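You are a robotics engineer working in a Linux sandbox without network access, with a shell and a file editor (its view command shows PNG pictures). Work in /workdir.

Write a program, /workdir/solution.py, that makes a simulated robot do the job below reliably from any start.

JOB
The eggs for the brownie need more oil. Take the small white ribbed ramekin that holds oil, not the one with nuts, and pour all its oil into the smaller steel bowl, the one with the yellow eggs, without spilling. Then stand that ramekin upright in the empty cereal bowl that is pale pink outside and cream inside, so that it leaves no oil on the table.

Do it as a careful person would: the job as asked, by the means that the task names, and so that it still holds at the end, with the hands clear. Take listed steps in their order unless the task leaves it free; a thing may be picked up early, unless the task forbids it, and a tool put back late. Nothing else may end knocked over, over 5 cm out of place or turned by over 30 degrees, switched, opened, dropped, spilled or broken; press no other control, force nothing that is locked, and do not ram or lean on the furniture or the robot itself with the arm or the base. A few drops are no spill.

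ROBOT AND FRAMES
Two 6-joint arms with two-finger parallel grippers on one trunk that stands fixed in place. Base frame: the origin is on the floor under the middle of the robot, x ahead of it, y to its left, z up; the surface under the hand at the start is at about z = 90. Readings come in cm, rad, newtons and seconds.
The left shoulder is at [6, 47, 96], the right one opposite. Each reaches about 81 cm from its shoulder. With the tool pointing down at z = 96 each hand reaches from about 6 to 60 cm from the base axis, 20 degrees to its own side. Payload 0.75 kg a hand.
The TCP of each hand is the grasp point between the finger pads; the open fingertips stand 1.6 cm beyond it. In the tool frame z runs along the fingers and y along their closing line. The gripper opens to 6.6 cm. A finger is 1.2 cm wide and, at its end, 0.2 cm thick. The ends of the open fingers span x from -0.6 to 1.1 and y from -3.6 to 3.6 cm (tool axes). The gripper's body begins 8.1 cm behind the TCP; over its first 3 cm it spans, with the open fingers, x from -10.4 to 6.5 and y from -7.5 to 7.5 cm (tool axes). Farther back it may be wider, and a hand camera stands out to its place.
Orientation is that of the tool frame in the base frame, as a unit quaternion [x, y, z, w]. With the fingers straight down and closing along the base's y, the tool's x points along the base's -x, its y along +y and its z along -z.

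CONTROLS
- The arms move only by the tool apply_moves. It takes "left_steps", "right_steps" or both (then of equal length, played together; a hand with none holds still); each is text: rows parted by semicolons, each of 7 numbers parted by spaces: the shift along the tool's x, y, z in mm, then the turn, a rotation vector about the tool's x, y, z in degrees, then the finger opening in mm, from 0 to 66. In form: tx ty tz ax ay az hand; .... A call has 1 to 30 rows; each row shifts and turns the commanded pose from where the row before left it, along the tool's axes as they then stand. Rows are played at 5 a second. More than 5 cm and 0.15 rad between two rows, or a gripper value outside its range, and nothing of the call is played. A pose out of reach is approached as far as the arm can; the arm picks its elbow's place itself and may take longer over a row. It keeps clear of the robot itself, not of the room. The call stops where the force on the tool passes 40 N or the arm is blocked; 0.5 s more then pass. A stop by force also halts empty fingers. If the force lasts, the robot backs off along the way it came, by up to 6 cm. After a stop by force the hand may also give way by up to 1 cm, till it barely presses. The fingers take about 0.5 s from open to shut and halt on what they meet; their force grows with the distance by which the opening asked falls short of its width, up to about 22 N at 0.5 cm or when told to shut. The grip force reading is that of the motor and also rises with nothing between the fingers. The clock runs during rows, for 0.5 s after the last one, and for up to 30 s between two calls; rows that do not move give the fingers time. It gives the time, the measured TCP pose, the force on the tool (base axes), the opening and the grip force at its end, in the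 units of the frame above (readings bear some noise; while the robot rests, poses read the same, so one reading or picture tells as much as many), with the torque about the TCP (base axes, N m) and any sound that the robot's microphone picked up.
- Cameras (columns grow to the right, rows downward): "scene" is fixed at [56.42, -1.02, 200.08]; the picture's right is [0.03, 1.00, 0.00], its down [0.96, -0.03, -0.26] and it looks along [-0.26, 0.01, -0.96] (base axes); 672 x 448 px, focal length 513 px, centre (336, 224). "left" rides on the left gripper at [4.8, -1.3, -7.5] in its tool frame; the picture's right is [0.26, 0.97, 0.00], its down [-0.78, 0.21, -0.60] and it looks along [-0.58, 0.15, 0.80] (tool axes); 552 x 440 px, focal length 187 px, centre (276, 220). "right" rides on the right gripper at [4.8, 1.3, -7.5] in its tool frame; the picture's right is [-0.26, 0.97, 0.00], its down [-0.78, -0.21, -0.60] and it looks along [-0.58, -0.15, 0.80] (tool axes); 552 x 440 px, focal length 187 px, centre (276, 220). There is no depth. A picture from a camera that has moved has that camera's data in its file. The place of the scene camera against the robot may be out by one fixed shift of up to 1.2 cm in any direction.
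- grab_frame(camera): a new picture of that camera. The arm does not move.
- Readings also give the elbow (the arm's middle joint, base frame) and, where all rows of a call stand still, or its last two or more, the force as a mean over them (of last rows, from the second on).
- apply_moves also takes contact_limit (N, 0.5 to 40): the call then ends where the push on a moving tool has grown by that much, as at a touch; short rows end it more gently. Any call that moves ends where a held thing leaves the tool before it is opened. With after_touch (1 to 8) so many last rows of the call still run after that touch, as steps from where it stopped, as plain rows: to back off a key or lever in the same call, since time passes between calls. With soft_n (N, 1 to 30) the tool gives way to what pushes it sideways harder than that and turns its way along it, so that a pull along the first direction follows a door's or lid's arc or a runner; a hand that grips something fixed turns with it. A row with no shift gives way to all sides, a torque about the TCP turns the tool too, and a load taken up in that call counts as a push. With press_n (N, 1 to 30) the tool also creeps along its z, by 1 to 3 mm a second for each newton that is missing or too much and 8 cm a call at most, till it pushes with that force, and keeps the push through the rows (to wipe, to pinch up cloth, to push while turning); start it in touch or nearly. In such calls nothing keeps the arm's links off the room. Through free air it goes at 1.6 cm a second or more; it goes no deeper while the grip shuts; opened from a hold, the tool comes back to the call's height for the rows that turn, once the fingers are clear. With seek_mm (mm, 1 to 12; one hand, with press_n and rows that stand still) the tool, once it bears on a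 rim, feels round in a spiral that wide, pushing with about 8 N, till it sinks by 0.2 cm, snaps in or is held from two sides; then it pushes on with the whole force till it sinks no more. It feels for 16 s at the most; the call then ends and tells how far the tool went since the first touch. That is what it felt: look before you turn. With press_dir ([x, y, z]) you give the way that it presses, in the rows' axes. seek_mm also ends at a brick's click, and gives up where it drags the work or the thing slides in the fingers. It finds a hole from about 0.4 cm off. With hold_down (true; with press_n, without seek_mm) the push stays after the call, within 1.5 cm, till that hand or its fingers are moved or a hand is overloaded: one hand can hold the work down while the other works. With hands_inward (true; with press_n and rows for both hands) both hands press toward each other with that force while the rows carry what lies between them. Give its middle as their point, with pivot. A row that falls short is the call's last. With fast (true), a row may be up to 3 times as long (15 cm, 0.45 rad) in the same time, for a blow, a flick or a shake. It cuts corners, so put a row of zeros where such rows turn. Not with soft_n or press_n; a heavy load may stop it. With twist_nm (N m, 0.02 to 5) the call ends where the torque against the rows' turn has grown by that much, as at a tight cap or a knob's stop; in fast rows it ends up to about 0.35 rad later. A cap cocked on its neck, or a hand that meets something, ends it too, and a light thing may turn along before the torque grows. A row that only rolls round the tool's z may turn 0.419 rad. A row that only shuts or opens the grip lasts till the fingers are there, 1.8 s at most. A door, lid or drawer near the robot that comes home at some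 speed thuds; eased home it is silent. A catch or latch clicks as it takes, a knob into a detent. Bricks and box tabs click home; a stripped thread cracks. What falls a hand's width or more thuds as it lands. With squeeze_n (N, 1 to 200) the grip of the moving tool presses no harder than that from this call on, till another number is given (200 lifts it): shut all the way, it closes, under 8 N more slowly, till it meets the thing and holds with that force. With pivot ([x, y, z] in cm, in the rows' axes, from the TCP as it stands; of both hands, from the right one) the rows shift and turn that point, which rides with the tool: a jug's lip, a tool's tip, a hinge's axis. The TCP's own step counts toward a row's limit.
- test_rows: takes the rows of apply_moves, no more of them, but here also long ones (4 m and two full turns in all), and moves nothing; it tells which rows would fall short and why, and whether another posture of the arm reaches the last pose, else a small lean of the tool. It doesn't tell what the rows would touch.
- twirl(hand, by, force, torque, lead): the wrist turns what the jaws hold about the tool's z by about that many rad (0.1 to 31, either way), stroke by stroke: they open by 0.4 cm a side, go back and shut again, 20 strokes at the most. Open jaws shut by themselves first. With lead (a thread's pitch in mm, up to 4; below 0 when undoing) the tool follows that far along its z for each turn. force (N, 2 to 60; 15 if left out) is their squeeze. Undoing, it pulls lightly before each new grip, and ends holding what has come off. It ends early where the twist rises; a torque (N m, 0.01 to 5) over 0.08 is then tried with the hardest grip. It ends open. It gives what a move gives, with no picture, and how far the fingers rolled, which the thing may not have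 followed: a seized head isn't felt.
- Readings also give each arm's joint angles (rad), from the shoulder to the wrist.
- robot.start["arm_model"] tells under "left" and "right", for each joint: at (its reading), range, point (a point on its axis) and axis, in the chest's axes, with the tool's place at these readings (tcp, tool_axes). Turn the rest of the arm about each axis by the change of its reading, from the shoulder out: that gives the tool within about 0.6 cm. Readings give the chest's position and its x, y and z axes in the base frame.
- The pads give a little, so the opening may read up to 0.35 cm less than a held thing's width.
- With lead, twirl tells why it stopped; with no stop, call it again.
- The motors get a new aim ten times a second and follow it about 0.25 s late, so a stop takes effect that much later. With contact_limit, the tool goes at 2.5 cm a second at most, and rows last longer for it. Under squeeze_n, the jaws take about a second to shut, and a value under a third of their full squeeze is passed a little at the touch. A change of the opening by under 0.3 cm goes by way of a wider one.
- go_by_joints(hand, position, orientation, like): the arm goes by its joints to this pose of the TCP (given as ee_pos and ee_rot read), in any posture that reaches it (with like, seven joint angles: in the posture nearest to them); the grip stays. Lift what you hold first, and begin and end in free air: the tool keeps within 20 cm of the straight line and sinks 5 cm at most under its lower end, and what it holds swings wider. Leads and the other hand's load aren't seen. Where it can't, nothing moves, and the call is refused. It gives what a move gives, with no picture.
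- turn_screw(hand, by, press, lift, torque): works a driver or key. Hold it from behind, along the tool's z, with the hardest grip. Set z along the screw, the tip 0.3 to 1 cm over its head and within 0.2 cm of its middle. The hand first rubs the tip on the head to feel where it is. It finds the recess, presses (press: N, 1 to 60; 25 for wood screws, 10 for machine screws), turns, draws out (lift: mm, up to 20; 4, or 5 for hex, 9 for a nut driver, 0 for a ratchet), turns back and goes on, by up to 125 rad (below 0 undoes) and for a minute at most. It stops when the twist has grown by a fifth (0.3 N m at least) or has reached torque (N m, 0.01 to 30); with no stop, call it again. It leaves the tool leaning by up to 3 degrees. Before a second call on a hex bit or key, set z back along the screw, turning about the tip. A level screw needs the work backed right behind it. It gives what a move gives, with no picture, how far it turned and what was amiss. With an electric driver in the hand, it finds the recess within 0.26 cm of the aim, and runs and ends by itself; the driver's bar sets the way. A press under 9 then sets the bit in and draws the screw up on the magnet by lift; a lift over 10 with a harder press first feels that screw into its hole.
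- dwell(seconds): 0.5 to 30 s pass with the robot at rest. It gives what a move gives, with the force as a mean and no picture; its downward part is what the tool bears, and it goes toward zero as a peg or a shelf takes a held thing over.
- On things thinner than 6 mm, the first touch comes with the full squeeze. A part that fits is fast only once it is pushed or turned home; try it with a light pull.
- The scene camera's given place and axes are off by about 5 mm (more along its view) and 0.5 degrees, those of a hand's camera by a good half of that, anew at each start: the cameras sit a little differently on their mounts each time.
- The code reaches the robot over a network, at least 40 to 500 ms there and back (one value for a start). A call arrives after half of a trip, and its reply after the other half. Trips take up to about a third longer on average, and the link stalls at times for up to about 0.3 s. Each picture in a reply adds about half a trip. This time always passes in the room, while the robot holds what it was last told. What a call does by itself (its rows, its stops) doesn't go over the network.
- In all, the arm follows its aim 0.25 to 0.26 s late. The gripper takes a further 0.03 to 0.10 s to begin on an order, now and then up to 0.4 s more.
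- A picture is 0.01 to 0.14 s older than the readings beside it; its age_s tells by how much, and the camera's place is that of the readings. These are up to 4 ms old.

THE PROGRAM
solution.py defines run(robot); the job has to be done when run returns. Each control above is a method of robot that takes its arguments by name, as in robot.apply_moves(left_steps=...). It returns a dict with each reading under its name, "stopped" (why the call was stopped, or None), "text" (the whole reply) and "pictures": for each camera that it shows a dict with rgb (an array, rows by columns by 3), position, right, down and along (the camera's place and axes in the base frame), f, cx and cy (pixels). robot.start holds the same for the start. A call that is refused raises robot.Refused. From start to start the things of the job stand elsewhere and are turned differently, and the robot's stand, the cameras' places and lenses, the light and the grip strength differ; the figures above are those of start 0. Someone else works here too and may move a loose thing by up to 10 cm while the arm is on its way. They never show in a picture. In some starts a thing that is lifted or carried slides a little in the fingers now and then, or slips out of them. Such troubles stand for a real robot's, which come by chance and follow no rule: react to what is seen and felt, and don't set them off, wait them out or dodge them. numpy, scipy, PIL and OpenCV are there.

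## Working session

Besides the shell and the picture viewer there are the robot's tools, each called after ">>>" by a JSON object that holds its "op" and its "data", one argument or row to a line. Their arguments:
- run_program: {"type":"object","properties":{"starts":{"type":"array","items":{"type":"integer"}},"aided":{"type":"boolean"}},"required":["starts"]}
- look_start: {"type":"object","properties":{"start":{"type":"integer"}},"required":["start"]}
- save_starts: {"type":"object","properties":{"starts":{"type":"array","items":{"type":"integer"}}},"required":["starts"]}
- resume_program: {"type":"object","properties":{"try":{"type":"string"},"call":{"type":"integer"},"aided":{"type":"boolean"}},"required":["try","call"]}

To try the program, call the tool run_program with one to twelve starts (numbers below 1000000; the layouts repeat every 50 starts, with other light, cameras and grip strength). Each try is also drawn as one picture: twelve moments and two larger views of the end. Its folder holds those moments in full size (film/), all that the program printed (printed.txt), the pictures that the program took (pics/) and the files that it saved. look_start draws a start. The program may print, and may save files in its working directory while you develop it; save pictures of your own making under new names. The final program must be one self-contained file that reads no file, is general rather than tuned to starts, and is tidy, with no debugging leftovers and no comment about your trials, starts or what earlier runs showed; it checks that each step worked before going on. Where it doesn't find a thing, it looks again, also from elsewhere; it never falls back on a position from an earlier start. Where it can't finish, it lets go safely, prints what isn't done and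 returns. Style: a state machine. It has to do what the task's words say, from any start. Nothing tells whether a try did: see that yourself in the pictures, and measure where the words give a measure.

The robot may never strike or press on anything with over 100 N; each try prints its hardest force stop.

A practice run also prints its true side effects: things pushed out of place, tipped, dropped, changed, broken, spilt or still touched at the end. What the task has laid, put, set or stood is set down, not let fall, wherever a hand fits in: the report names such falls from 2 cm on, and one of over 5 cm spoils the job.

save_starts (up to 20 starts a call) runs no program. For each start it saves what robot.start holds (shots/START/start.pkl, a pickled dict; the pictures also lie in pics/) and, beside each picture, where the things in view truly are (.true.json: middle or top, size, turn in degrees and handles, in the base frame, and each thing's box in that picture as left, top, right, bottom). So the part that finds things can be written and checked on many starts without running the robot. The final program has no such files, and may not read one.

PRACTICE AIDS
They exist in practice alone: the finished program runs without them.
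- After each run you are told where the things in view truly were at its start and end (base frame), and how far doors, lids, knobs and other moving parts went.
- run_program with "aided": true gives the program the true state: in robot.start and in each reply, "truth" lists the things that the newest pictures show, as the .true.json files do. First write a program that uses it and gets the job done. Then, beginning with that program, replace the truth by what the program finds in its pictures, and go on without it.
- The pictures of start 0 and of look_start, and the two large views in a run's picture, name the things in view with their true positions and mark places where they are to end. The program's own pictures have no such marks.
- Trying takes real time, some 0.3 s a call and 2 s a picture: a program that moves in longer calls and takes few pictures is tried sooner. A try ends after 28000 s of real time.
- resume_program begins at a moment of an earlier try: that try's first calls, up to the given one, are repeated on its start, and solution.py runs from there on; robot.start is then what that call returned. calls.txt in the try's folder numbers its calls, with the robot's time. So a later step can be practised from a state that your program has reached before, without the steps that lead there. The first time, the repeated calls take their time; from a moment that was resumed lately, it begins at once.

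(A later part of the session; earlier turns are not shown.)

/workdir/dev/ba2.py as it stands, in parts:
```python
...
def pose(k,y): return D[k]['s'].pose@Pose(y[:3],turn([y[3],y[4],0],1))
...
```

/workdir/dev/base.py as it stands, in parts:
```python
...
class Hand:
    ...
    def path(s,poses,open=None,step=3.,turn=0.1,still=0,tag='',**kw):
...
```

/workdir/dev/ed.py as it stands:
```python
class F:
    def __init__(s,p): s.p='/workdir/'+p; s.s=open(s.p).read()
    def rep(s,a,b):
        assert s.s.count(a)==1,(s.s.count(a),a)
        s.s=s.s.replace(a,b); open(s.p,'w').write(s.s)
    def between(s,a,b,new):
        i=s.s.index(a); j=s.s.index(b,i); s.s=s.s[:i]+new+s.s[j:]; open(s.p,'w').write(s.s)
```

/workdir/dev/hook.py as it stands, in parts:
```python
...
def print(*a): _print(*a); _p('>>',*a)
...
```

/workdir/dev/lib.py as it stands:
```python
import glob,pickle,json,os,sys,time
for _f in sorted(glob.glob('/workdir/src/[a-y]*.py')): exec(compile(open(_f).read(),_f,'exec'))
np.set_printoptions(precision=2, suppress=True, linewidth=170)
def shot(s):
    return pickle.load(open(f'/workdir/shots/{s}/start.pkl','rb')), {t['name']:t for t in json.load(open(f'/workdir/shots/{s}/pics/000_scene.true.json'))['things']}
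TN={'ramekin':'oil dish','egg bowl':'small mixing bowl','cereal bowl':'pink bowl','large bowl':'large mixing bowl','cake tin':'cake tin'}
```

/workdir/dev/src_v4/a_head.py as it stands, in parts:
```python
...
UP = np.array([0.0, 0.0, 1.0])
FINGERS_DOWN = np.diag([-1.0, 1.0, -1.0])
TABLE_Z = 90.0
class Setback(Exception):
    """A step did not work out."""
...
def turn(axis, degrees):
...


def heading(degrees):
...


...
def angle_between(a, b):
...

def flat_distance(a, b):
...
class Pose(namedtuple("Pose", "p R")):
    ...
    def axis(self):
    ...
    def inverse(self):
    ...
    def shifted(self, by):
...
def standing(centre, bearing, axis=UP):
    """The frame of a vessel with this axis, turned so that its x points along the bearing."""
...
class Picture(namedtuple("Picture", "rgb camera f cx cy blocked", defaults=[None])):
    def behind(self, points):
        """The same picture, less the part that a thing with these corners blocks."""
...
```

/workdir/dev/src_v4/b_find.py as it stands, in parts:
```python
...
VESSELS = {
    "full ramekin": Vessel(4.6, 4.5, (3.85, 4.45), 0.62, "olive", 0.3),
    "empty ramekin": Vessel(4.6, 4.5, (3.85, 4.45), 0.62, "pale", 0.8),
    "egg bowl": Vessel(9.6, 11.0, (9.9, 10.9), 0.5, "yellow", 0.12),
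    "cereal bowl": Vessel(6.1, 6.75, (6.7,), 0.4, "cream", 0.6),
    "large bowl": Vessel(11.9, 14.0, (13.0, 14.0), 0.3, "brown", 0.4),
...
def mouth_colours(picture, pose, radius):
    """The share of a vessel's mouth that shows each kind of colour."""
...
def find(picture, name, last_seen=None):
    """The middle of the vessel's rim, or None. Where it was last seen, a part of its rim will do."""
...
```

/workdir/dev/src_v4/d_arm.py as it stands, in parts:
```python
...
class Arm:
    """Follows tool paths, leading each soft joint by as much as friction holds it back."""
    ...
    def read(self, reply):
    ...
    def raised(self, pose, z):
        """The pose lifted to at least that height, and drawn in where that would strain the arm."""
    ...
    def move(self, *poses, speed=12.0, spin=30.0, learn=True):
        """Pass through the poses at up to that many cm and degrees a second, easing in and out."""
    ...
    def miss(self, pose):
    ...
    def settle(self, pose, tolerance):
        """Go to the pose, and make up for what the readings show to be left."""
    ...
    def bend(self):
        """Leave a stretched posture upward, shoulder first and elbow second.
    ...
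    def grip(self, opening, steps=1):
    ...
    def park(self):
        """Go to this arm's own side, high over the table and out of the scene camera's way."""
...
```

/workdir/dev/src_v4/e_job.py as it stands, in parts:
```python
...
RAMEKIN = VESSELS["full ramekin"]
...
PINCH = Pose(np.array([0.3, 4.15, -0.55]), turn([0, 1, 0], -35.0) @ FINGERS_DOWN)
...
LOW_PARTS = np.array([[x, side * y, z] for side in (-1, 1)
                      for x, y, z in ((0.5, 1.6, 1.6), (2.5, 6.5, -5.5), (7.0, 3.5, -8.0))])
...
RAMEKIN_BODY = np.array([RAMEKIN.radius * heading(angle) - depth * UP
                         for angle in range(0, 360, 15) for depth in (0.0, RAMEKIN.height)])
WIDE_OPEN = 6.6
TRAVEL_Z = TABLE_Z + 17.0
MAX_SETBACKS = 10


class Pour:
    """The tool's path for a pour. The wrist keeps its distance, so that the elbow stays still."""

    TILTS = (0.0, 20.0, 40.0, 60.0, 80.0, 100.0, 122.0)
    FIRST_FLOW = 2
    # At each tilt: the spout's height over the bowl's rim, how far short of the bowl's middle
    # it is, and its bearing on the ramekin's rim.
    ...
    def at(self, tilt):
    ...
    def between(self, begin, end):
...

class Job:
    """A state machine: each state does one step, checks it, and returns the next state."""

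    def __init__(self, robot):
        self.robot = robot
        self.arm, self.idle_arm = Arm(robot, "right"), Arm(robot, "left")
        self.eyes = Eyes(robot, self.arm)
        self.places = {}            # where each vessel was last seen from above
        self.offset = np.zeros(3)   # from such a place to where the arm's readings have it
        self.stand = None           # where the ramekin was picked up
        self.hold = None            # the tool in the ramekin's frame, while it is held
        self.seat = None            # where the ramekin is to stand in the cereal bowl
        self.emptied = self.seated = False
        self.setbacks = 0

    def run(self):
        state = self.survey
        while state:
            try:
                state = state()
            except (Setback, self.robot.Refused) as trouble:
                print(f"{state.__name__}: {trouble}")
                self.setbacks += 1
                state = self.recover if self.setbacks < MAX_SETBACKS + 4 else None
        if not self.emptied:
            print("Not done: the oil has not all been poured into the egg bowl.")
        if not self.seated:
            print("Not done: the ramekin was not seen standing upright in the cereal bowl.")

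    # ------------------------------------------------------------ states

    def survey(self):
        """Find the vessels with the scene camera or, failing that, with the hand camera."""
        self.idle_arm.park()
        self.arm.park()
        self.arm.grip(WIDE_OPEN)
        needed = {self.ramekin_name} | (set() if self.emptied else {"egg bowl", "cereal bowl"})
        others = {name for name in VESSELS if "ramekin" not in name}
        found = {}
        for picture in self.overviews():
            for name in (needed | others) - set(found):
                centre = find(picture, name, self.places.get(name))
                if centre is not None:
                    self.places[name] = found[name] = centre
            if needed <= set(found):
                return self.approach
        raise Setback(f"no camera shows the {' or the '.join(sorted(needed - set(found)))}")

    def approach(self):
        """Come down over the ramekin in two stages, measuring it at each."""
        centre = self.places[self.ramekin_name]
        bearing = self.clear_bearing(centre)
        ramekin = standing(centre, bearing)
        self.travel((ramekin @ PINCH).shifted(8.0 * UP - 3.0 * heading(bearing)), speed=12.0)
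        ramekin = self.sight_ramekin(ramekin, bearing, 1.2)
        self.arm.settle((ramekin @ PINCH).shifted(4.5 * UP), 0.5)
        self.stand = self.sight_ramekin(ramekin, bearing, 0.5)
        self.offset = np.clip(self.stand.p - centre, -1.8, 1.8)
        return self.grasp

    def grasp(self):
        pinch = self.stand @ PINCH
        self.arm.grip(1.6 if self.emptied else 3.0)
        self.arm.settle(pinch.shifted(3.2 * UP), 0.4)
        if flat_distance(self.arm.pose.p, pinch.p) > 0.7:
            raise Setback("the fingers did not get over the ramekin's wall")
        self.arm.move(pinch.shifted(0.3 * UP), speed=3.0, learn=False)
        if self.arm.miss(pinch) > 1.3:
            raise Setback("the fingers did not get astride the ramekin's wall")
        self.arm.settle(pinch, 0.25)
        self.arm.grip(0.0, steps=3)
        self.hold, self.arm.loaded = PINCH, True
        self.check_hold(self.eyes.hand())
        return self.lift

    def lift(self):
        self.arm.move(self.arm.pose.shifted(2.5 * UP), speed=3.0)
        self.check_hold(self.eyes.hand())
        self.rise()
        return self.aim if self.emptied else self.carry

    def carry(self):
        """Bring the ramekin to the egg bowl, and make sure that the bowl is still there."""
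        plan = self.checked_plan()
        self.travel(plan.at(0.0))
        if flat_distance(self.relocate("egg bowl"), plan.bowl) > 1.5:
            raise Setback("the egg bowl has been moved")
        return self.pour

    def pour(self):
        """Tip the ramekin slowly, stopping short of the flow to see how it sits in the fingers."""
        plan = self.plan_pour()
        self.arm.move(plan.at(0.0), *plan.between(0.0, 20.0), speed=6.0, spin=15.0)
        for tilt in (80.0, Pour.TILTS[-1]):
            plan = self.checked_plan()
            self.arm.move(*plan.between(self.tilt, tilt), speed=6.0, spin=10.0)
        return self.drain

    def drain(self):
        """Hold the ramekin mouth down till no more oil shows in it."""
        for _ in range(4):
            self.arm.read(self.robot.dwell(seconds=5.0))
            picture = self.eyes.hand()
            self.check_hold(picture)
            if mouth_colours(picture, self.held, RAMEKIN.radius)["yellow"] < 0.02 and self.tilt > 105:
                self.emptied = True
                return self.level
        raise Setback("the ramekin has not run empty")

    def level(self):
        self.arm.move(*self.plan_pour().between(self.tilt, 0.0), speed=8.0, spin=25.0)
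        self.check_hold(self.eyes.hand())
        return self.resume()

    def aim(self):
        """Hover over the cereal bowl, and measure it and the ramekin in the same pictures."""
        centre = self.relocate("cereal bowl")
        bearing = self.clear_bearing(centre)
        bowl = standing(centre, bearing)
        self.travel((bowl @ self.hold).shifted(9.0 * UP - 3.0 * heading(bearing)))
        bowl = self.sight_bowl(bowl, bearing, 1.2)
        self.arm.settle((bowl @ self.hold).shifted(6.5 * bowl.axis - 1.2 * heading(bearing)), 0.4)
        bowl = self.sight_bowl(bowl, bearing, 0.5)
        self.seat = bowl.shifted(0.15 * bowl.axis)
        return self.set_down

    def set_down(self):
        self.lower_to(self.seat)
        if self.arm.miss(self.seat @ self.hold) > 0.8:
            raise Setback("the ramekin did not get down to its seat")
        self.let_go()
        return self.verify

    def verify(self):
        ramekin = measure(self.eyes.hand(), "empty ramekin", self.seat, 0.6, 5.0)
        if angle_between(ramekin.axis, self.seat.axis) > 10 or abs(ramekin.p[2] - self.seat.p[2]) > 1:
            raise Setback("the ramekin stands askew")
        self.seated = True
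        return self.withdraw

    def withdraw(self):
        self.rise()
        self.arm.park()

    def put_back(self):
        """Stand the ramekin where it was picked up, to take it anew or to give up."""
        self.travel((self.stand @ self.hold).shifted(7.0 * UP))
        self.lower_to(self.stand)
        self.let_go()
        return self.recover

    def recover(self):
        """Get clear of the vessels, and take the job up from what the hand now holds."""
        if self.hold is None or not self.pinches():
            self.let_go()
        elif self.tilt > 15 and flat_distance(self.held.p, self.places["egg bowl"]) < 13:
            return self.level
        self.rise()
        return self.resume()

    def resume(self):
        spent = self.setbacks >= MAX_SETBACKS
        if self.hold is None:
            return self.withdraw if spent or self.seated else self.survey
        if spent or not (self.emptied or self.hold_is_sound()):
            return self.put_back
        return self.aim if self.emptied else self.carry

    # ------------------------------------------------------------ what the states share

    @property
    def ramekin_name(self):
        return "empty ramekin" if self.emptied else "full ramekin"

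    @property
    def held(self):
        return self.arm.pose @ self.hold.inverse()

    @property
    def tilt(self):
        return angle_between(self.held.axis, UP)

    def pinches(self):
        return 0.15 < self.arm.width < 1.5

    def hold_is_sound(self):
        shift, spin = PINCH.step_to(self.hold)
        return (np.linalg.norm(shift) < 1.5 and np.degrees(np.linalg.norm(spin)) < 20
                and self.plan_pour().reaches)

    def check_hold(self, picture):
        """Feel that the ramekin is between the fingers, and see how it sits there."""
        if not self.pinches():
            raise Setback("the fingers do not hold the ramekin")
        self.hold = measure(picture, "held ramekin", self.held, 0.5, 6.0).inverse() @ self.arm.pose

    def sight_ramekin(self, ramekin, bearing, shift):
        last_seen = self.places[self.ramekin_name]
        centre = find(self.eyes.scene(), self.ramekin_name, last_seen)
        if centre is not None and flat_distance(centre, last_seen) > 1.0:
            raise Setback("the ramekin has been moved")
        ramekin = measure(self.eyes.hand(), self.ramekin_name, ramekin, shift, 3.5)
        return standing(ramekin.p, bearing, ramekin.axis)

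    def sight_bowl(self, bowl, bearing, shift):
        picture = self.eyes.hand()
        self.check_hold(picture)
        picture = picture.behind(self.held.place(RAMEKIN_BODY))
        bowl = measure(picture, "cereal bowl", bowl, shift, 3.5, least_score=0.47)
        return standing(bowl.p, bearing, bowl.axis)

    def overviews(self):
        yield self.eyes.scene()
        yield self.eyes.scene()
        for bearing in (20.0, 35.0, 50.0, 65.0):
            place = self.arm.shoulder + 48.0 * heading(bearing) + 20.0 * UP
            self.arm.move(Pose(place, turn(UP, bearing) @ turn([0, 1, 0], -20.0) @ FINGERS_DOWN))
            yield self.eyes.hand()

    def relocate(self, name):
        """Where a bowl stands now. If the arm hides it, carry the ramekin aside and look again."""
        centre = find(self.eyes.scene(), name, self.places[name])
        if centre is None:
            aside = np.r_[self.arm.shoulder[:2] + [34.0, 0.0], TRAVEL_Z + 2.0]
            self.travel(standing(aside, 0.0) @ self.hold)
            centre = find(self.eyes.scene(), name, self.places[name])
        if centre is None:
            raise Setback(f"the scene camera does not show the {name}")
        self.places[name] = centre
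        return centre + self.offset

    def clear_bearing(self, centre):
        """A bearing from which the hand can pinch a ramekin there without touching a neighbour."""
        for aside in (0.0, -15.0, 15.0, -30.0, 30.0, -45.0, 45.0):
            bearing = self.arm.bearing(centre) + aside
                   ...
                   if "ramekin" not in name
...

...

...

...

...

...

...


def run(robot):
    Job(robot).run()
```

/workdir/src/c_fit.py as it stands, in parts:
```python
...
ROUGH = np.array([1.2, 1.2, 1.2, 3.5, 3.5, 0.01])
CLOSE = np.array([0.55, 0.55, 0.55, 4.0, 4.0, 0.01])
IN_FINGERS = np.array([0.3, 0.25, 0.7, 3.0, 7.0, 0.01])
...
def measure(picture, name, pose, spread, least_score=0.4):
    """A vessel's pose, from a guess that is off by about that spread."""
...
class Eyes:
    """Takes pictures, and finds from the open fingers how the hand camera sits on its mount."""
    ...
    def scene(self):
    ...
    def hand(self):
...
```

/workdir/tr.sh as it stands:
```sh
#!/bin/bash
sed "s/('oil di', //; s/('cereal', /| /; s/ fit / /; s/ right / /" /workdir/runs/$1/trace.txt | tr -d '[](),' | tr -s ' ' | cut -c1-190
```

```bash
cd /workdir && python3 - <<'E'
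import sys; sys.path.insert(0,'dev')
from ed import F
f=F('src/e_job.py')
f.between('class Job:', 'def run(robot):', '''class Job:
    """A state machine: each state does one step, checks it, and returns the next state."""

    def __init__(self, robot):
        self.robot = robot
        self.arm, self.idle_arm = Arm(robot, "right"), Arm(robot, "left")
        self.eyes = Eyes(robot, self.arm)
        self.places = {}            # where each vessel was last seen from above
        self.offset = np.zeros(3)   # from such a place to where the arm's readings have it
        self.stand = None           # where the ramekin was picked up
        self.hold = None            # the tool in the ramekin's frame, while it is held
        self.seat = None            # where the ramekin is to stand in the cereal bowl
        self.oily = self.emptied = self.seated = False
        self.setbacks = 0

    def run(self):
        state = self.survey
        while state:
            try:
                state = state()
            except (Setback, self.robot.Refused) as trouble:
                print(f"{state.__name__}: {trouble}")
                self.setbacks += 1
                state = self.recover if self.setbacks < MAX_SETBACKS + 4 else None
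        if not self.emptied:
            print("Not done: the oil has not all been poured into the egg bowl.")
        if not self.seated:
            print("Not done: the ramekin was not seen standing upright in the cereal bowl.")

    # ------------------------------------------------------------ states

    def survey(self):
        """Find the vessels with the scene camera or, failing that, with the hand camera."""
        self.idle_arm.park()
        self.withdraw()
        self.arm.grip(WIDE_OPEN)
        needed = {self.ramekin_name} | (set() if self.emptied else {"egg bowl", "cereal bowl"})
        others = {name for name in VESSELS if "ramekin" not in name}
        found = set()
        for picture in self.overviews():
            found |= {name for name in (needed | others) - found if self.spot(name, picture)}
            if needed <= found:
                return self.approach
        raise Setback(f"no camera shows the {' or the '.join(sorted(needed - found))}")

    def approach(self):
        """Come down over the ramekin in two stages, measuring it at each."""
        centre = self.places[self.ramekin_name]
        bearing = self.clear_bearing(centre)
        ramekin = standing(centre, bearing)
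        self.travel(viewpoint(ramekin, PINCH, 8.0), speed=12.0)
        ramekin = self.sight_ramekin(ramekin, bearing, ROUGH)
        self.arm.settle(viewpoint(ramekin, PINCH, 4.5), 0.5)
        self.stand = self.sight_ramekin(ramekin, bearing, CLOSE)
        self.offset = np.clip(self.stand.p - centre, -1.8, 1.8)
        return self.grasp

    def grasp(self):
        pinch = self.stand @ PINCH
        self.arm.grip(1.6 if self.emptied else 3.0)
        self.arm.settle(pinch.shifted(3.2 * UP), 0.4)
        if flat_distance(self.arm.pose.p, pinch.p) > 0.7:
            raise Setback("the fingers did not get over the ramekin's wall")
        self.arm.move(pinch.shifted(0.3 * UP), speed=3.0, learn=False)
        if self.arm.miss(pinch) > 1.3:
            raise Setback("the fingers did not get astride the ramekin's wall")
        self.arm.settle(pinch, 0.25)
        self.arm.grip(0.0, steps=3)
        if not self.pinches():
            raise Setback("the fingers did not close on the ramekin's wall")
        self.hold, self.arm.loaded = PINCH, True
        return self.lift

    def lift(self):
        self.arm.move(self.arm.pose.shifted(2.5 * UP), speed=3.0)
        self.check_hold(self.eyes.hand())
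        self.rise()
        return self.aim if self.emptied else self.carry

    def carry(self):
        """Bring the ramekin to the egg bowl, and follow the bowl if it has been moved."""
        plan = self.checked_plan()
        self.travel(plan.at(0.0))
        self.relocate("egg bowl")
        return self.pour if flat_distance(self.located("egg bowl"), plan.bowl) < 1.5 else self.carry

    def pour(self):
        """Tip the ramekin slowly, stopping short of the flow to see how it sits in the fingers."""
        plan = self.plan_pour()
        self.arm.move(plan.at(0.0), *plan.between(0.0, 20.0), speed=6.0, spin=18.0)
        for tilt in (80.0, Pour.TILTS[-1]):
            plan = self.checked_plan()
            self.oily = True
            self.arm.move(*plan.between(self.tilt, tilt), speed=6.0, spin=12.0)
        return self.drain

    def drain(self):
        """Hold the ramekin mouth down till no more oil shows in it."""
        for _ in range(4):
            self.arm.read(self.robot.dwell(seconds=5.0))
            picture = self.eyes.hand()
            self.check_hold(picture)
            oil = mouth_colours(picture, self.held, RAMEKIN.radius)["yellow"]
            if oil < 0.02 and self.tilt > 105:
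                self.emptied = True
                return self.level
        raise Setback("the ramekin has not run empty")

    def level(self):
        self.arm.move(*self.plan_pour().between(self.tilt, 0.0), speed=8.0, spin=32.0)
        return self.aim if self.emptied and self.pinches() else self.recover

    def aim(self):
        """Hover over the cereal bowl, and measure it and the ramekin in the same pictures."""
        self.spot("cereal bowl", self.eyes.scene())
        centre = self.located("cereal bowl")
        bearing = self.clear_bearing(centre)
        bowl = standing(centre, bearing)
        self.travel(viewpoint(bowl, self.hold, 9.0))
        bowl = self.sight_bowl(bowl, bearing, ROUGH)
        self.arm.settle(viewpoint(bowl, self.hold, 6.5), 0.4)
        bowl = self.sight_bowl(bowl, bearing, CLOSE)
        self.seat = bowl.shifted(0.15 * bowl.axis)
        return self.set_down

    def set_down(self):
        self.lower_to(self.seat)
        if self.arm.miss(self.seat @ self.hold) > 0.8:
            raise Setback("the ramekin did not get down to its seat")
        self.let_go()
        self.places["empty ramekin"] = self.places["cereal bowl"]
        return self.verify

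    def verify(self):
        """See from near that the ramekin is upright, and from above that it is in the bowl."""
        ramekin = measure(self.eyes.hand(), "empty ramekin", self.seat, CLOSE)
        if angle_between(ramekin.axis, self.seat.axis) > 9 or ramekin.p[2] > self.seat.p[2] + 1:
            raise Setback("the ramekin stands askew")
        self.withdraw()
        picture, pair = self.eyes.scene(), ("cereal bowl", "empty ramekin")
        if (not all(self.spot(name, picture) for name in pair)
                or flat_distance(*(self.places[name] for name in pair)) > 2.5):
            raise Setback("the scene camera does not show the ramekin in the cereal bowl")
        self.seated = True

    def recover(self):
        """Take the job up from what the hand now holds, or wind it down after many setbacks."""
        spent = self.setbacks >= MAX_SETBACKS
        if self.hold is None or not self.pinches() or self.arm.miss(self.stand @ self.hold) < 1.3:
            self.let_go()
            return self.withdraw if spent else self.survey
        if self.oily and self.tilt > 30:
            return self.level
        if spent or not self.oily:
            return self.put_back
        if not self.emptied:
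            return self.carry
        self.relocate("cereal bowl")
        return self.aim

    def put_back(self):
        """Stand the ramekin where it was picked up, to take it anew or to give up."""
        if flat_distance(self.held.p, self.stand.p) > 2.0:
            self.travel((self.stand @ self.hold).shifted(7.0 * UP))
        self.lower_to(self.stand)
        self.let_go()
        return self.recover

    def withdraw(self):
        self.rise()
        self.arm.park()

    # ------------------------------------------------------------ what the states share

    @property
    def ramekin_name(self):
        return "empty ramekin" if self.emptied else "full ramekin"

    @property
    def held(self):
        return self.arm.pose @ self.hold.inverse()

    @property
    def tilt(self):
        return angle_between(self.held.axis, UP)

    def located(self, name):
        return self.places[name] + self.offset

    def pinches(self):
        return 0.15 < self.arm.width < 1.5

    def check_hold(self, picture):
        """Feel that the ramekin is between the fingers, and see how it sits there.

        While it may still be stood on the table, a hold that has slid far is worth taking anew.
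        """
        if not self.pinches():
            raise Setback("the fingers do not hold the ramekin")
        ramekin = measure(picture, "held ramekin", self.held, IN_FINGERS)
        self.hold = ramekin.inverse() @ self.arm.pose
        slid = self.hold.p[2] > 0.1 or angle_between(self.hold.axis, PINCH.axis) > 14
        if slid and not self.oily and self.setbacks < MAX_SETBACKS / 2:
            raise Setback("the ramekin has slid in the fingers")

    def overviews(self):
        yield self.eyes.scene()
        yield self.eyes.scene()
        for bearing in (20.0, 35.0, 50.0, 65.0):
            place = self.arm.shoulder + 48.0 * heading(bearing) + 20.0 * UP
            self.arm.move(Pose(place, turn(UP, bearing) @ turn([0, 1, 0], -20.0) @ FINGERS_DOWN))
            yield self.eyes.hand()

    def spot(self, name, picture):
        """Note where the picture shows a vessel, and tell whether it does."""
        centre = find(picture, name, self.places.get(name))
        if centre is not None:
            self.places[name] = centre
        return centre is not None

    def relocate(self, name):
        """See where a bowl stands now. If the arm hides it, go aside and look again."""
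        if not self.spot(name, self.eyes.scene()):
            aside = np.r_[self.arm.shoulder[:2] + [34.0, 0.0], TRAVEL_Z + 2.0]
            self.travel(standing(aside, 0.0) @ self.hold)
            if not self.spot(name, self.eyes.scene()):
                raise Setback(f"the scene camera does not show the {name}")

    def sight_ramekin(self, ramekin, bearing, spread):
        name = self.ramekin_name
        last_seen = self.places[name]
        if self.spot(name, self.eyes.scene()) and flat_distance(self.places[name], last_seen) > 1.0:
            raise Setback("the ramekin has been moved")
        ramekin = measure(self.eyes.hand(), name, ramekin, spread)
        return standing(ramekin.p, bearing, ramekin.axis)

    def sight_bowl(self, bowl, bearing, spread):
        picture = self.eyes.hand()
        self.check_hold(picture)
        picture = picture.behind(self.held.place(RAMEKIN_BODY))
        bowl = measure(picture, "cereal bowl", bowl, spread, least_score=0.47)
        return standing(bowl.p, bearing, bowl.axis)

    def clear_bearing(self, centre):
        """The bearing from which the hand, pinching a ramekin there, best clears the neighbours."""
        def room(bearing):
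            parts = (standing(centre, bearing) @ PINCH).place(LOW_PARTS)
            gaps = [np.maximum(flat_distance(parts, rim) - VESSELS[name].radius, (parts - rim) @ UP)
                    for name, rim in self.places.items()
                    if "ramekin" not in name and flat_distance(centre, rim) > 4.0]
            return np.min(gaps, initial=1.0)

        return max(self.arm.bearing(centre) + np.array([0, -15, 15, -30, 30, -45, 45]), key=room)

    def plan_pour(self):
        return Pour(self.arm, self.located("egg bowl"), self.hold)

    def checked_plan(self):
        self.check_hold(self.eyes.hand())
        plan = self.plan_pour()
        if not plan.reaches and self.tilt < Pour.TILTS[Pour.FIRST_FLOW]:
            raise Setback("held like this, the ramekin does not reach over the egg bowl")
        return plan

    def rise(self):
        if self.arm.pose.p[2] < TRAVEL_Z - 2.0:
            self.arm.move(self.arm.raised(self.arm.pose, TRAVEL_Z), speed=6.0)

    def travel(self, goal, speed=8.0):
        """Go to the pose at a height where a held ramekin clears everything on the table."""
        self.rise()
        if self.hold is not None:
            self.arm.bend()
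        self.arm.move(self.arm.raised(goal, TRAVEL_Z), goal, speed=speed)

    def lower_to(self, seat):
        goal = seat @ self.hold
        self.arm.move(goal.shifted(3.0 * seat.axis), speed=4.0)
        self.arm.settle(goal.shifted(1.2 * seat.axis), 0.25)
        self.arm.move(goal, speed=2.0, learn=False)

    def let_go(self):
        """Open the fingers only a little, as there may be no more room, and draw them upward."""
        if self.arm.opening < 1.0:
            self.arm.grip(min(self.arm.width + 0.5, WIDE_OPEN))
        self.hold, self.arm.loaded = None, False
        if self.arm.pose.p[2] < TABLE_Z + 9.0:
            self.arm.move(self.arm.pose.shifted(5.5 * UP), speed=3.0, learn=False)


''')
f.rep('''MAX_SETBACKS = 10

''','''MAX_SETBACKS = 10


def viewpoint(vessel, hold, height):
    """The tool that high over its place at a vessel, drawn back to keep the near rim in view."""
    back = 3.4 * max(hold.axis[0] - 0.36, 0.0) * (height - 4.5)
    return vessel @ hold.shifted(np.array([-back, 0.0, height]))

''')
E
./mk.sh dev && echo ok
```

```text
ok
```

>>> {"op": "run_program", "data": {
  "starts": [9,10,11,13],
  "aided": true
}}

```text
start 9: the program ran to its end; ended at 112 s after 49 calls; force stops 0; side effects: none; picture: runs/014_start9/film.png
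truly, at the start (base frame, cm): oil dish middle [35.4, -6.2, 92.3], turned 93.0 degrees; small mixing bowl middle [53.2, 3.9, 95.0], turned 90.0 degrees; pink bowl top [49.4, -19.0, 90.7], turned -3.0 degrees; cereal bowl middle [49.4, -19.0, 93.1], turned -3.0 degrees; lid middle [39.0, 75.0, 102.0], turned 75.0 degrees; hazelnut dish middle [47.0, 64.5, 92.3], turned 90.0 degrees; cake tin middle [46.5, -38.5, 93.7], turned 90.0 degrees; cocoa tin middle [39.0, 75.0, 96.3], turned 75.0 degrees; large mixing bowl middle [57.2, 28.4, 96.1], turned 90.0 degrees; small hanging ring middle [45.3, 10.1, 96.5], turned to 90.0 degrees (shut 8.0, open 100.0); fork middle [62.3, 34.4, 98.0], turned -111.0 degrees; fork middle [56.7, 2.1, 95.6], turned 170.0 degrees; lid middle [40.0, 87.0, 106.7], turned 90.0 degrees
truly, at the end (base frame, cm): oil dish middle [49.2, -18.7, 94.0], turned 82.0 degrees; small mixing bowl middle [53.2, 3.9, 95.0], turned 90.0 degrees; pink bowl top [49.2, -18.8, 90.7], turned -3.0 degrees; silicone spatula middle [46.5, -54.5, 90.6], turned -178.0 degrees; cake tin middle [46.5, -38.5, 93.7], turned 90.0 degrees; lid middle [39.0, 75.0, 102.0], turned 75.0 degrees; hazelnut dish middle [47.0, 64.5, 92.3], turned 90.0 degrees; whisk middle [47.5, -64.0, 92.7], turned 168.0 degrees; cocoa tin middle [39.0, 75.0, 96.3], turned 75.0 degrees; large mixing bowl middle [57.2, 28.4, 96.1], turned 90.0 degrees; fork middle [62.3, 34.3, 98.0], turned -110.0 degrees; cereal bowl middle [49.2, -18.8, 93.1], turned -3.0 degrees; lid middle [40.0, 87.0, 106.7], turned 90.0 degrees
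truly, parts that move: small hanging ring turns from 8 (shut) to 100 (open) degrees: 90 at the start, 90 to 90 on the way, 90 at the end; large hanging ring turns from 8 (shut) to 100 (open) degrees: 33 at the start, 33 to 34.6 on the way, 34.6 at the end

start 10: the program ran to its end; ended at 770 s after 371 calls; force stops 0; side effects: pink bowl was pushed out of place; picture: runs/014_start10/film.png
truly, at the start (base frame, cm): oil dish middle [33.1, -8.7, 92.3], turned -179.0 degrees; small mixing bowl middle [48.2, 8.9, 95.0], turned 90.0 degrees; pink bowl top [48.2, -12.0, 90.7], turned 92.0 degrees; large mixing bowl middle [52.2, 33.4, 96.1], turned 90.0 degrees; fork middle [57.3, 39.4, 98.0], turned -111.0 degrees; cereal bowl middle [48.2, -12.0, 93.1], turned 92.0 degrees; cake tin middle [41.5, -33.5, 93.7], turned 90.0 degrees; lid middle [34.0, 80.0, 102.0], turned 75.0 degrees; hazelnut dish middle [42.0, 69.5, 92.3], turned 90.0 degrees; cocoa tin middle [34.0, 80.0, 96.3], turned 75.0 degrees; small hanging ring middle [40.3, 15.1, 96.5], turned to 90.0 degrees (shut 8.0, open 100.0); fork middle [51.7, 7.1, 95.6], turned 170.0 degrees; serving tray middle [51.9, 22.2, 91.5], turned 90.0 degrees
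truly, at the end (base frame, cm): oil dish middle [52.0, -9.2, 94.1], turned -117.0 degrees; small mixing bowl middle [48.2, 8.9, 95.0], turned 90.0 degrees; pink bowl top [51.9, -9.3, 90.7], turned 142.0 degrees; silicone spatula middle [41.5, -49.5, 90.6], turned -178.0 degrees; cake tin middle [41.5, -33.5, 93.7], turned 90.0 degrees; whisk middle [42.5, -59.0, 92.7], turned 168.0 degrees; large mixing bowl middle [52.2, 33.4, 96.1], turned 90.0 degrees; fork middle [56.7, 38.7, 97.6], turned -109.0 degrees; lid middle [34.0, 80.0, 102.0], turned 75.0 degrees; hazelnut dish middle [42.0, 69.5, 92.3], turned 90.0 degrees; wooden spoon middle [59.5, -54.5, 90.8], turned 93.0 degrees; cocoa tin middle [34.0, 80.0, 96.3], turned 75.0 degrees; small hanging ring middle [40.3, 15.1, 96.5], turned to 90.0 degrees (shut 8.0, open 100.0); serving tray middle [51.9, 22.2, 91.5], turned 90.0 degrees
truly, parts that move: small hanging ring turns from 8 (shut) to 100 (open) degrees: 90 at the start, 90 to 90 on the way, 90 at the end; large hanging ring turns from 8 (shut) to 100 (open) degrees: 33 at the start, 33 to 49.1 on the way, 49.1 at the end
verify: the scene camera does not show the ramekin in the cereal bowl
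verify: the scene camera does not show the ramekin in the cereal bowl
verify: the scene camera does not show the ramekin in the cereal bowl
verify: the scene camera does not show the ramekin in the cereal bowl
verify: the scene camera does not show the ramekin in the cereal bowl
verify: the scene camera does not show the ramekin in the cereal bowl
verify: the scene camera does not show the ramekin in the cereal bowl
verify: the scene camera does not show the ramekin in the cereal bowl
verify: the scene camera does not show the ramekin in the cereal bowl
verify: the scene camera does not show the ramekin in the cereal bowl
Not done: the ramekin was not seen standing upright in the cereal bowl.

start 11: the program ran to its end; ended at 141 s after 72 calls; force stops 0; side effects: none; picture: runs/014_start11/film.png
truly, at the start (base frame, cm): oil dish middle [32.2, 1.0, 92.3], turned 90.0 degrees; small mixing bowl middle [48.2, 8.9, 95.0], turned 90.0 degrees; pink bowl top [58.9, -13.4, 90.7], turned 75.0 degrees; silicone spatula middle [41.5, -49.5, 90.6], turned -178.0 degrees; cake tin middle [41.5, -33.5, 93.7], turned 90.0 degrees; whisk middle [42.5, -59.0, 92.7], turned 168.0 degrees; large mixing bowl middle [52.2, 33.4, 96.1], turned 90.0 degrees; fork middle [57.3, 39.4, 98.0], turned -111.0 degrees; hazelnut dish middle [42.0, 69.5, 92.3], turned 90.0 degrees; lid middle [34.0, 80.0, 102.0], turned 75.0 degrees; small hanging ring middle [40.3, 15.1, 96.5], turned to 90.0 degrees (shut 8.0, open 100.0); cocoa tin middle [34.0, 80.0, 96.3], turned 75.0 degrees; wooden spoon middle [59.5, -54.5, 90.8], turned 93.0 degrees; serving tray middle [51.9, 22.2, 91.5], turned 90.0 degrees; large hanging ring middle [63.2, 23.3, 99.2], turned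 to 33.0 degrees (shut 8.0, open 100.0)
truly, at the end (base frame, cm): oil dish middle [32.3, 1.0, 92.3], turned 90.0 degrees; small mixing bowl middle [48.2, 8.9, 95.0], turned 90.0 degrees; pink bowl top [58.9, -13.4, 90.7], turned 75.0 degrees; silicone spatula middle [41.5, -49.5, 90.6], turned -178.0 degrees; cake tin middle [41.5, -33.5, 93.7], turned 90.0 degrees; large mixing bowl middle [52.2, 33.4, 96.1], turned 90.0 degrees; whisk middle [42.5, -59.0, 92.7], turned 168.0 degrees; fork middle [57.2, 39.3, 98.0], turned -110.0 degrees; hazelnut dish middle [42.0, 69.5, 92.3], turned 90.0 degrees; lid middle [34.0, 80.0, 102.0], turned 75.0 degrees; small hanging ring middle [40.3, 15.1, 96.5], turned to 90.0 degrees (shut 8.0, open 100.0); cocoa tin middle [34.0, 80.0, 96.3], turned 75.0 degrees; wooden spoon middle [59.5, -54.5, 90.8], turned 93.0 degrees; serving tray middle [51.9, 22.2, 91.5], turned 90.0 degrees; large hanging ring middle [63.2, 23.4, 99.1], turned to 35.5 degrees (shut 8.0, open 100.0)
truly, parts that move: small hanging ring turns from 8 (shut) to 100 (open) degrees: 90 at the start, 90 to 90 on the way, 90 at the end; large hanging ring turns from 8 (shut) to 100 (open) degrees: 33 at the start, 33 to 35.5 on the way, 35.5 at the end; split ring turns from -70 (shut) to 70 (open) degrees: 0 at the start, 0 to 0 on the way, 0 at the end
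aim: a pose is out of reach
aim: a pose is out of reach
aim: a pose is out of reach
aim: a pose is out of reach
aim: a pose is out of reach
aim: a pose is out of reach
aim: a pose is out of reach
aim: a pose is out of reach
aim: a pose is out of reach
aim: a pose is out of reach
Not done: the ramekin was not seen standing upright in the cereal bowl.

start 13: the program ran to its end; ended at 190 s after 83 calls; force stops 0; side effects: none; picture: runs/014_start13/film.png
truly, at the start (base frame, cm): oil dish middle [31.1, 3.4, 92.3], turned -2.0 degrees; small mixing bowl middle [48.2, 8.9, 95.0], turned 90.0 degrees; pink bowl top [44.1, -13.3, 90.7], turned 178.0 degrees; silicone spatula middle [41.5, -49.5, 90.6], turned -178.0 degrees; cake tin middle [41.5, -33.5, 93.7], turned 90.0 degrees; whisk middle [42.5, -59.0, 92.7], turned 168.0 degrees; large mixing bowl middle [52.2, 33.4, 96.1], turned 90.0 degrees; fork middle [57.3, 39.4, 98.0], turned -111.0 degrees; hazelnut dish middle [42.0, 69.5, 92.3], turned 90.0 degrees; lid middle [34.0, 80.0, 102.0], turned 75.0 degrees; cocoa tin middle [34.0, 80.0, 96.3], turned 75.0 degrees; small hanging ring middle [40.3, 15.1, 96.5], turned to 90.0 degrees (shut 8.0, open 100.0); wooden spoon middle [59.5, -54.5, 90.8], turned 93.0 degrees; serving tray middle [51.9, 22.2, 91.5], turned 90.0 degrees; cereal bowl middle [44.1, -13.3, 93.1], turned 178.0 degrees
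truly, at the end (base frame, cm): oil dish middle [44.5, -13.5, 94.1], turned -12.0 degrees; small mixing bowl middle [48.2, 8.9, 95.0], turned 90.0 degrees; pink bowl top [44.5, -13.4, 90.7], turned -178.0 degrees; silicone spatula middle [41.5, -49.5, 90.6], turned -178.0 degrees; cake tin middle [41.5, -33.5, 93.7], turned 90.0 degrees; large mixing bowl middle [52.2, 33.4, 96.1], turned 90.0 degrees; fork middle [57.2, 39.2, 97.9], turned -110.0 degrees; whisk middle [42.5, -59.0, 92.7], turned 168.0 degrees; hazelnut dish middle [42.0, 69.5, 92.3], turned 90.0 degrees; lid middle [34.0, 80.0, 102.0], turned 75.0 degrees; cocoa tin middle [34.0, 80.0, 96.3], turned 75.0 degrees; small hanging ring middle [40.3, 15.1, 96.5], turned to 90.0 degrees (shut 8.0, open 100.0); wooden spoon middle [59.5, -54.5, 90.8], turned 93.0 degrees; serving tray middle [51.9, 22.2, 91.5], turned 90.0 degrees; cereal bowl middle [44.5, -13.4, 93.1], turned -178.0 degrees
truly, parts that move: small hanging ring turns from 8 (shut) to 100 (open) degrees: 90 at the start, 90 to 90 on the way, 90 at the end; large hanging ring turns from 8 (shut) to 100 (open) degrees: 35 at the start, 35 to 35.6 on the way, 35.6 at the end
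verify: the scene camera does not show the ramekin in the cereal bowl
```

```bash
cd /workdir && ./tr.sh 014_start11 | sed -n '/== drain/,$p' | head -40; ./tr.sh 014_start10 | sed -n '/== aim/,$p' | head -120
```

```text
== drain
 pic 29 46.5 9.1 109.4 115 | 58.9 -13.4 93.1 0
 held 48.47 6.02 109.35 d 0.04 -0.03 0.05 ax 17.9 -47.4 sc 0.69 hold 0.12 4.05 -0.97 -10.3 -0. 
== level
 mv 31 r t 74.1 35.9 2.5 106.9 err -0.44 -0.03 0.03 F -3. -6. -13. w 0.41 el 0.84 lead -34 -7 -12 6
== aim
 pic 32 scene 39.0 0.5 105.4 3 | 58.9 -13.4 93.1 0
 find cere 59.6 -13.8
 mv 33 r t 76.4 34.6 0.9 109.8 err -0.23 0.21 -0.07 F -1. -1. -12. w 0.41 el 0.84 lead -37 -7 -12 6
 mv 34 r t 78.5 35. 1.6 106.5 err -0.2 0.14 0.13 F 11. 17. 8. w 0.41 el 0.94 lead -37 -7 -12 8
 mv 35 r t 83.6 56.5 -11. 103.9 err -0. 0.48 0.84 F -6. -3. -2. w 0.41 el 0.49 lead -37 -20 -12 22
 pic 36 58.7 -13.7 103.2 5 | 58.9 -13.4 93.1 0
 held 58.36 -14.16 105.38 d -0.14 -0.12 -0.27 ax -4.2 -5.1 sc 0.62 hold 0.23 4.07 -0.82 -15.5 -1.2
 cere 58.45 -13.34 95.75 d -0.77 0.72 -0.11 ax 2.2 -2.3 sc 0.59
 mv 36 r t 83.6 56.7 -10. 101.6 err -0.28 -0.54 3.1 F -6. -3. -2. w 0.41 el 0.49 lead -37 -20 -12 22
>> aim: a pose is out of reach
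== recover
 pic 37 scene 58.7 -13.7 103.1 5 | 58.9 -13.4 93.1 0
 find cere None
 mv 38 r t 88.6 55.5 -11.2 107. err 0.13 0.4 0.42 F 8. 5. -6. w 0.41 el 0.41 lead -51 -20 2 36
 mv 39 r t 92.5 46.8 -17.3 121.6 err -0.49 -0.16 1.84 F -3. -2. -13. w 0.41 el 0.35 lead -49 -20 2 48
 mv 40 r t 96.1 51.9 -13.7 108.8 err -0.22 0.21 -0.7 F 18. 15. 9. w 0.41 el 0.92 lead -49 -20 2 34
 mv 41 r t 101.6 40.2 -42.9 108.2 err -0.59 0.35 0.51 F 14. 2. 5. w 0.41 el 1.84 lead -35 -20 2 20
 pic 42 scene 39.8 -46.8 107.3 2 | 58.9 -13.4 93.1 0
 find cere 59.6 -13.8
== aim
 pic 43 scene 39.8 -46.8 107.3 2 | 58.9 -13.4 93.1 0
 find cere 59.6 -13.8
 mv 43 r t 101.6 57.3 -10.5 104. err -17.64 -32.07 4.65 F 14. 2. 5. w 0.41 el 1.84 lead -35 -20 2 20
>> aim: a pose is out of reach
== recover
 pic 44 scene 39.8 -46.8 107.3 2 | 58.9 -13.4 93.1 0
 find cere 59.6 -13.8
== aim
 pic 45 scene 39.8 -46.8 107.3 2 | 58.9 -13.4 93.1 0
 find cere 59.6 -13.8
 mv 45 r t 101.6 57.3 -10.5 104. err -17.64 -32.07 4.65 F 14. 2. 5. w 0.41 el 1.84 lead -35 -20 2 20
>> aim: a pose is out of reach
== recover
 pic 46 scene 39.8 -46.8 107.3 2 | 58.9 -13.4 93.1 0
== aim
 pic 32 scene 38.7 1.9 104.9 5 | 48.2 -12.0 93.1 0
 find cere 48.4 -12.4
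 mv 33 r t 78.8 34.2 2.6 109.4 err -0.08 0.1 0.25 F 13. 22. 7. w 0.42 el 0.85 lead -28 -2 -7 15
 mv 34 r t 80.7 34.5 3. 107.2 err -0.08 0.11 -0.17 F 9. 15. 6. w 0.42 el 0.95 lead -28 -2 -7 6
 mv 35 r t 84.6 44. -9.6 104.8 err 0.03 0.01 0.22 F 11. 10. 4. w 0.42 el 1.32 lead -28 -2 -7 7
 pic 36 46.8 -12.9 102.6 6 | 48.2 -12.0 93.1 0
 held 46.59 -12.94 105.19 d -0.09 -0.03 -0.37 ax -4.6 -6.2 sc 0.61 hold 0.12 4.18 -0.37 -14.1 -3.2
 cere 48.21 -11.82 96.32 d 0.26 0.01 -0.03 ax -0.4 -1.8 sc 0.65
 mv 37 r t 89.6 45.6 -8.7 102.5 err -0.09 0.23 0.67 F -15. -14. -8. w 0.42 el 1.15 lead -28 4 -3 7
 mv 38 r t 91.3 45.6 -8.7 102.5 err 0.03 -0.04 0.22 F 1. 0. 4. w 0.42 el 1.15 lead -28 5 -3 10
 pic 39 48.2 -12.2 100.5 2 | 48.2 -12.0 93.1 0
 held 48.12 -12.04 103.06 d -0.07 0.02 0.04 ax -0.7 -1.9 sc 0.60 hold 0.16 4.12 -0.39 -14.2 -3. 
 cere 48.17 -11.82 96.36 d -0.03 -0. 0.04 ax -0.7 -1. sc 0.66
== set_down
 mv 40 r t 96.4 45.6 -8.6 99.1 err -0.04 0.06 0.03 F 2. 1. 4. w 0.42 el 1.23 lead -28 4 -3 14
 mv 41 r t 98.5 45.6 -8.6 97.3 err -0.11 -0.05 0.01 F 2. 2. 4. w 0.42 el 1.29 lead -28 6 -3 9
 mv 42 r t 100.8 45.7 -8.6 96.1 err 0.05 -0. 0.18 F 1. 2. 6. w 0.43 el 1.31 lead -28 6 -3 9
 pic 43 48.3 -12.0 94.2 1 | 48.2 -12.0 93.1 0
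 pic 45 48.2 -12.0 94.1 0 | 48.2 -12.0 93.1 0
 mv 46 r t 106.6 45.7 -8.5 101.8 err 0.01 -0.03 -0.23 F 0. -1. -8. w 0.86 el 1.16 lead -28 6 -3 9
== verify
 pic 47 48.2 -12.0 94.1 0 | 48.2 -12.0 93.1 0
 empt 48.16 -11.76 96.55 d -0.01 0.05 0.05 ax -2.3 -0.2 sc 0.67
== withdraw
 mv 48 r t 110.5 45.7 -8.5 107. err 0.09 -0.02 -0.08 F -16. -14. -9. w 0.86 el 0.95 lead -28 5 -3 9
 mv 49 r t 115.0 30. -47. 118. err -0.14 -0.33 0.13 F 1. 0. -7. w 0.86 el 1.49 lead -28 5 -3 9
 pic 50 scene 48.2 -12.0 94.1 0
 find cere None
>> verify: the scene camera does not show the ramekin in the cereal bowl
== recover
== survey
== withdraw
 pic 53 scene 48.2 -12.0 94.1 0
 find empt 48.2 -12.8
 find egg 48.4 8.8
 find cere None
== approach
 mv 54 r t 125.0 43.8 -11. 102. err -0.13 -0.21 -0.11 F -1. 2. 5. w 6.62 el 1.59 lead -28 8 -3 3
 pic 55 scene 48.2 -12.0 94.1 0 | 48.2 -12.0 93.1 0
 find empt 48.4 -12.2
 pic 56 48.2 -12.0 94.1 0 | 48.2 -12.0 93.1 0
 empt 49.42 -11.39 96.16 d 1.22 1.41 1.56 ax 2.3 0.7 sc 0.51
 empt 49.42 -11.39 96.16 d 1.22 1.41 1.56 ax 2.4 0.8 sc 0.51
 empt 49.37 -11.4 95.86 d 1.17 1.4 1.26 ax -2.7 1.4 sc 0.48
 mv 57 r t 132.3 47.2 -7.9 100.2 err -0.07 -0.04 -0.22 F -13. -11. -5. w 6.62 el 1.37 lead -28 7 -6 3
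 pic 58 scene 48.2 -12.0 94.1 0 | 48.2 -12.0 93.1 0
 find empt 48.4 -12.2
 pic 59 48.2 -12.0 94.1 0 | 48.2 -12.0 93.1 0
 empt 48.06 -11.79 96.58 d -1.35 -0.4 0.43 ax -1.5 -0. sc 0.74
== grasp
 mv 61 r t 137.9 45.7 -8.4 99.2 err 0.06 -0.02 0.02 F 14. 14. 1. w 1.55 el 1.51 lead -30 7 -6 7
 mv 62 r t 140.4 45.7 -8.4 96.3 err 0.06 -0.08 0.04 F 2. 0. 6. w 1.55 el 1.58 lead -30 7 -6 7
 mv 63 r t 142.1 45.7 -8.4 96. err -0.01 -0.02 0.23 F -0. -1. 8. w 1.55 el 1.58 lead -30 9 -6 10
== lift
 mv 67 r t 148.0 45.6 -8.3 98.5 err 0. 0.11 0.66 F 1. 2. -10. w 0.64 el 1.54 lead -23 9 -5 10
 pic 68 48.3 -11.5 97.0 5 | 48.2 -11.8 93.1 0
 held 48.07 -11.52 99.59 d 0.09 0.1 -0.14 ax -3. -5. sc 0.56 hold 0.14 4.1 -0.6 -3.3 -2.6
 mv 69 r t 152.8 45.6 -8.2 107. err -0.06 -0.02 0.29 F 2. 2. -10. w 0.59 el 1.32 lead -21 9 -2 10
== aim
 pic 70 scene 48.4 -11.4 104.9 10 | 48.2 -11.8 93.1 0
 find cere 48.4 -12.2
 mv 71 r t 155.0 43.8 -9.6 106.3 err 0.11 -0.03 0.06 F 6. 7. 4. w 0.59 el 1.35 lead -21 9 -2 10
 pic 72 46.6 -12.9 104.1 5 | 48.2 -11.8 93.1 0
 held 46.48 -12.93 106.68 d 0.06 -0.05 -0.28 ax -2.7 -5.1 sc 0.66 hold 0.09 4.16 -0.49 -8.4 -4.6
 cere 48.17 -11.57 96.41 d -0.09 -0.39 -1.49 ax -0.2 -1.3 sc 0.64
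 mv 73 r t 160.3 45.1 -8.9 102.5 err 0.12 -0.09 0.01 F -13. -13. -7. w 0.59 el 1.30 lead -21 8 1 10
 pic 74 47.9 -12.4 100.3 2 | 48.2 -11.8 93.1 0
 held 47.85 -12.21 102.9 d 0.03 -0.02 -0.01 ax -0.2 -1.3 sc 0.64 hold 0.07 4.2 -0.48 -8.4 -4.7
 cere 48.18 -11.59 96.4 d 0.01 -0.02 -0.01 ax -0.9 -0.9 sc 0.67
== set_down
 mv 75 r t 165.8 45.5 -8.4 99.1 err -0. 0.09 -0.06 F 1. 1. 3. w 0.6 el 1.37 lead -21 7 1 9
 mv 76 r t 167.9 45.5 -8.4 97.3 err 0.06 0.06 -0.03 F 0. 1. 5. w 0.6 el 1.41 lead -21 7 1 7
 mv 77 r t 169.9 45.5 -8.3 96.1 err -0.06 -0. 0.15 F 1. 2. 4. w 0.6 el 1.43 lead -21 7 1 7
 pic 78 48.2 -11.8 94.1 1 | 48.2 -11.8 93.1 0
 pic 80 48.2 -11.8 94.1 1 | 48.2 -11.8 93.1 0
 mv 81 r t 175.5 45.4 -8.3 101.7 err 0.03 0.01 -0.59 F 2. 2. -7. w 1.1 el 1.29 lead -21 7 1 7
== verify
 pic 82 48.2 -11.8 94.1 1 | 48.2 -11.8 93.1 0
 empt 48.09 -11.53 96.6 d -0.09 0.07 0.05 ax -0.9 -0.1 sc 0.63
== withdraw
 mv 83 r t 179.5 45.5 -8.3 107. err -0.04 -0.05 -0.21 F -12. -14. -8. w 1.1 el 1.08 lead -21 2 6 7
 mv 84 r t 184.0 30. -47. 118. err 0.04 -0.26 -0.27 F 2. 1. -7. w 1.1 el 1.50 lead -21 2 6 7
 pic 85 scene 48.2 -11.8 94.1 1
 find cere None
>> verify: the scene camera does not show the ramekin in the cereal bowl
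== recover
== survey
== withdraw
 pic 87 scene 48.2 -11.8 94.1 1
 find empt 48.2 -12.6
 find egg 48.4 8.8
 find cere None
== approach
 mv 88 r t 192.5 43.8 -10.8 102. err 0.03 -0.11 0.33 F 2. 0. 6. w 6.58 el 1.58 lead -21 6 6 9
 pic 89 scene 48.2 -11.8 94.1 1 | 48.2 -11.8 93.1 0
 find empt 48.4 -11.8
 pic 90 48.2 -11.8 94.1 1 | 48.2 -11.8 93.1 0
 empt 49.4 -11.16 96.16 d 1.2 1.44 1.56 ax 3.1 1.3 sc 0.54
 empt 48.75 -11. 96.38 d 0.55 1.6 1.78 ax 1.8 3.5 sc 0.51
 empt 49.4 -11.16 96.16 d 1.2 1.44 1.56 ax 3.1 1.3 sc 0.54
 mv 91 r t 199.3 47.2 -7.7 100.2 err -0.03 -0.13 -0.37 F -12. -12. -4. w 6.58 el 1.35 lead -21 5 -3 9
 pic 92 scene 48.2 -11.8 94.1 1 | 48.2 -11.8 93.1 0
 find empt 48.4 -12. 
 pic 93 48.2 -11.8 94.1 1 | 48.2 -11.8 93.1 0
 empt 48.07 -11.55 96.55 d -1.33 -0.39 0.39 ax -0.7 0.6 sc 0.71
== grasp
 mv 95 r t 204.4 45.7 -8.2 99.1 err 0.06 0.04 -0.56 F 10. 10. -2. w 1.56 el 1.50 lead -28 5 -3 5
 mv 96 r t 206.1 45.7 -8.2 99.1 err -0.05 -0.03 -0.11 F 6. 8. -3. w 1.56 el 1.50 lead -29 5 -3 5
 mv 97 r t 208.7 45.7 -8.2 96.2 err -0. -0.04 0.09 F -2. -2. 5. w 1.56 el 1.55 lead -29 5 -3 5
 mv 98 r t 210.3 45.7 -8.2 95.9 err 0.07 -0.03 0.25 F 1. -0. 5. w 1.55 el 1.56 lead -29 6 -3 8
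 mv 99 r t 212.0 45.7 -8.2 95.9 err 0.08 -0.04 0.22 F 1. 0. 7. w 1.55 el 1.56 lead -29 6 -3 11
== lift
 mv 103 r t 218.7 45.7 -8.2 98.4 err 0.02 0.15 0.51 F 1. 2. -10. w 0.68 el 1.51 lead -26 6 2 11
 pic 104 48.3 -11.5 96.8 4 | 48.3 -11.7 93.1 0
 held 48.17 -11.39 99.41 d 0.11 0.14 -0.02 ax -2.6 -4. sc 0.52 hold 0.09 4.1 -0.66 -3.8 -1.7
 held 48.16 -11.39 99.42 d 0.11 0.14 -0.02 ax -2.6 -4. sc 0.52 hold 0.09 4.1 -0.66 -3.8 -1.7
 held 48.17 -11.39 99.41 d 0.11 0.14 -0.02 ax -2.6 -4. sc 0.52 hold 0.09 4.1 -0.66 -3.8 -1.7
 mv 105 r t 225.2 45.7 -8.1 107. err 0. 0.07 -0.02 F -5. -5. -10. w 0.68 el 1.29 lead -26 6 -1 11
== aim
```

```bash
cd /workdir/dev && python3 - <<'E'
from lib import *
for s in range(20):
    st,T=shot(s)
    def c(n): return np.array(T[n]['centre'][:2]) if n in T else np.zeros(2)
    sh=np.array([6,-47.])
    print(s,c('oil dish'),'%.1f'%np.linalg.norm(c('oil dish')-sh),c('small mixing bowl'),'%.1f'%np.linalg.norm(c('small mixing bowl')-sh),c('pink bowl'),'%.1f'%np.linalg.norm(c('pink bowl')-sh), 'rel',c('pink bowl')-c('small mixing bowl'),c('oil dish')-c('small mixing bowl'))
class R: start=st
a=Arm(R,'right'); print(a.shoulder,a.span,a.hand_length)
E
```

```text
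Traceback (most recent call last):
  File "<stdin>", line 6, in <module>
  File "<stdin>", line 4, in c
KeyError: 'centre'
```

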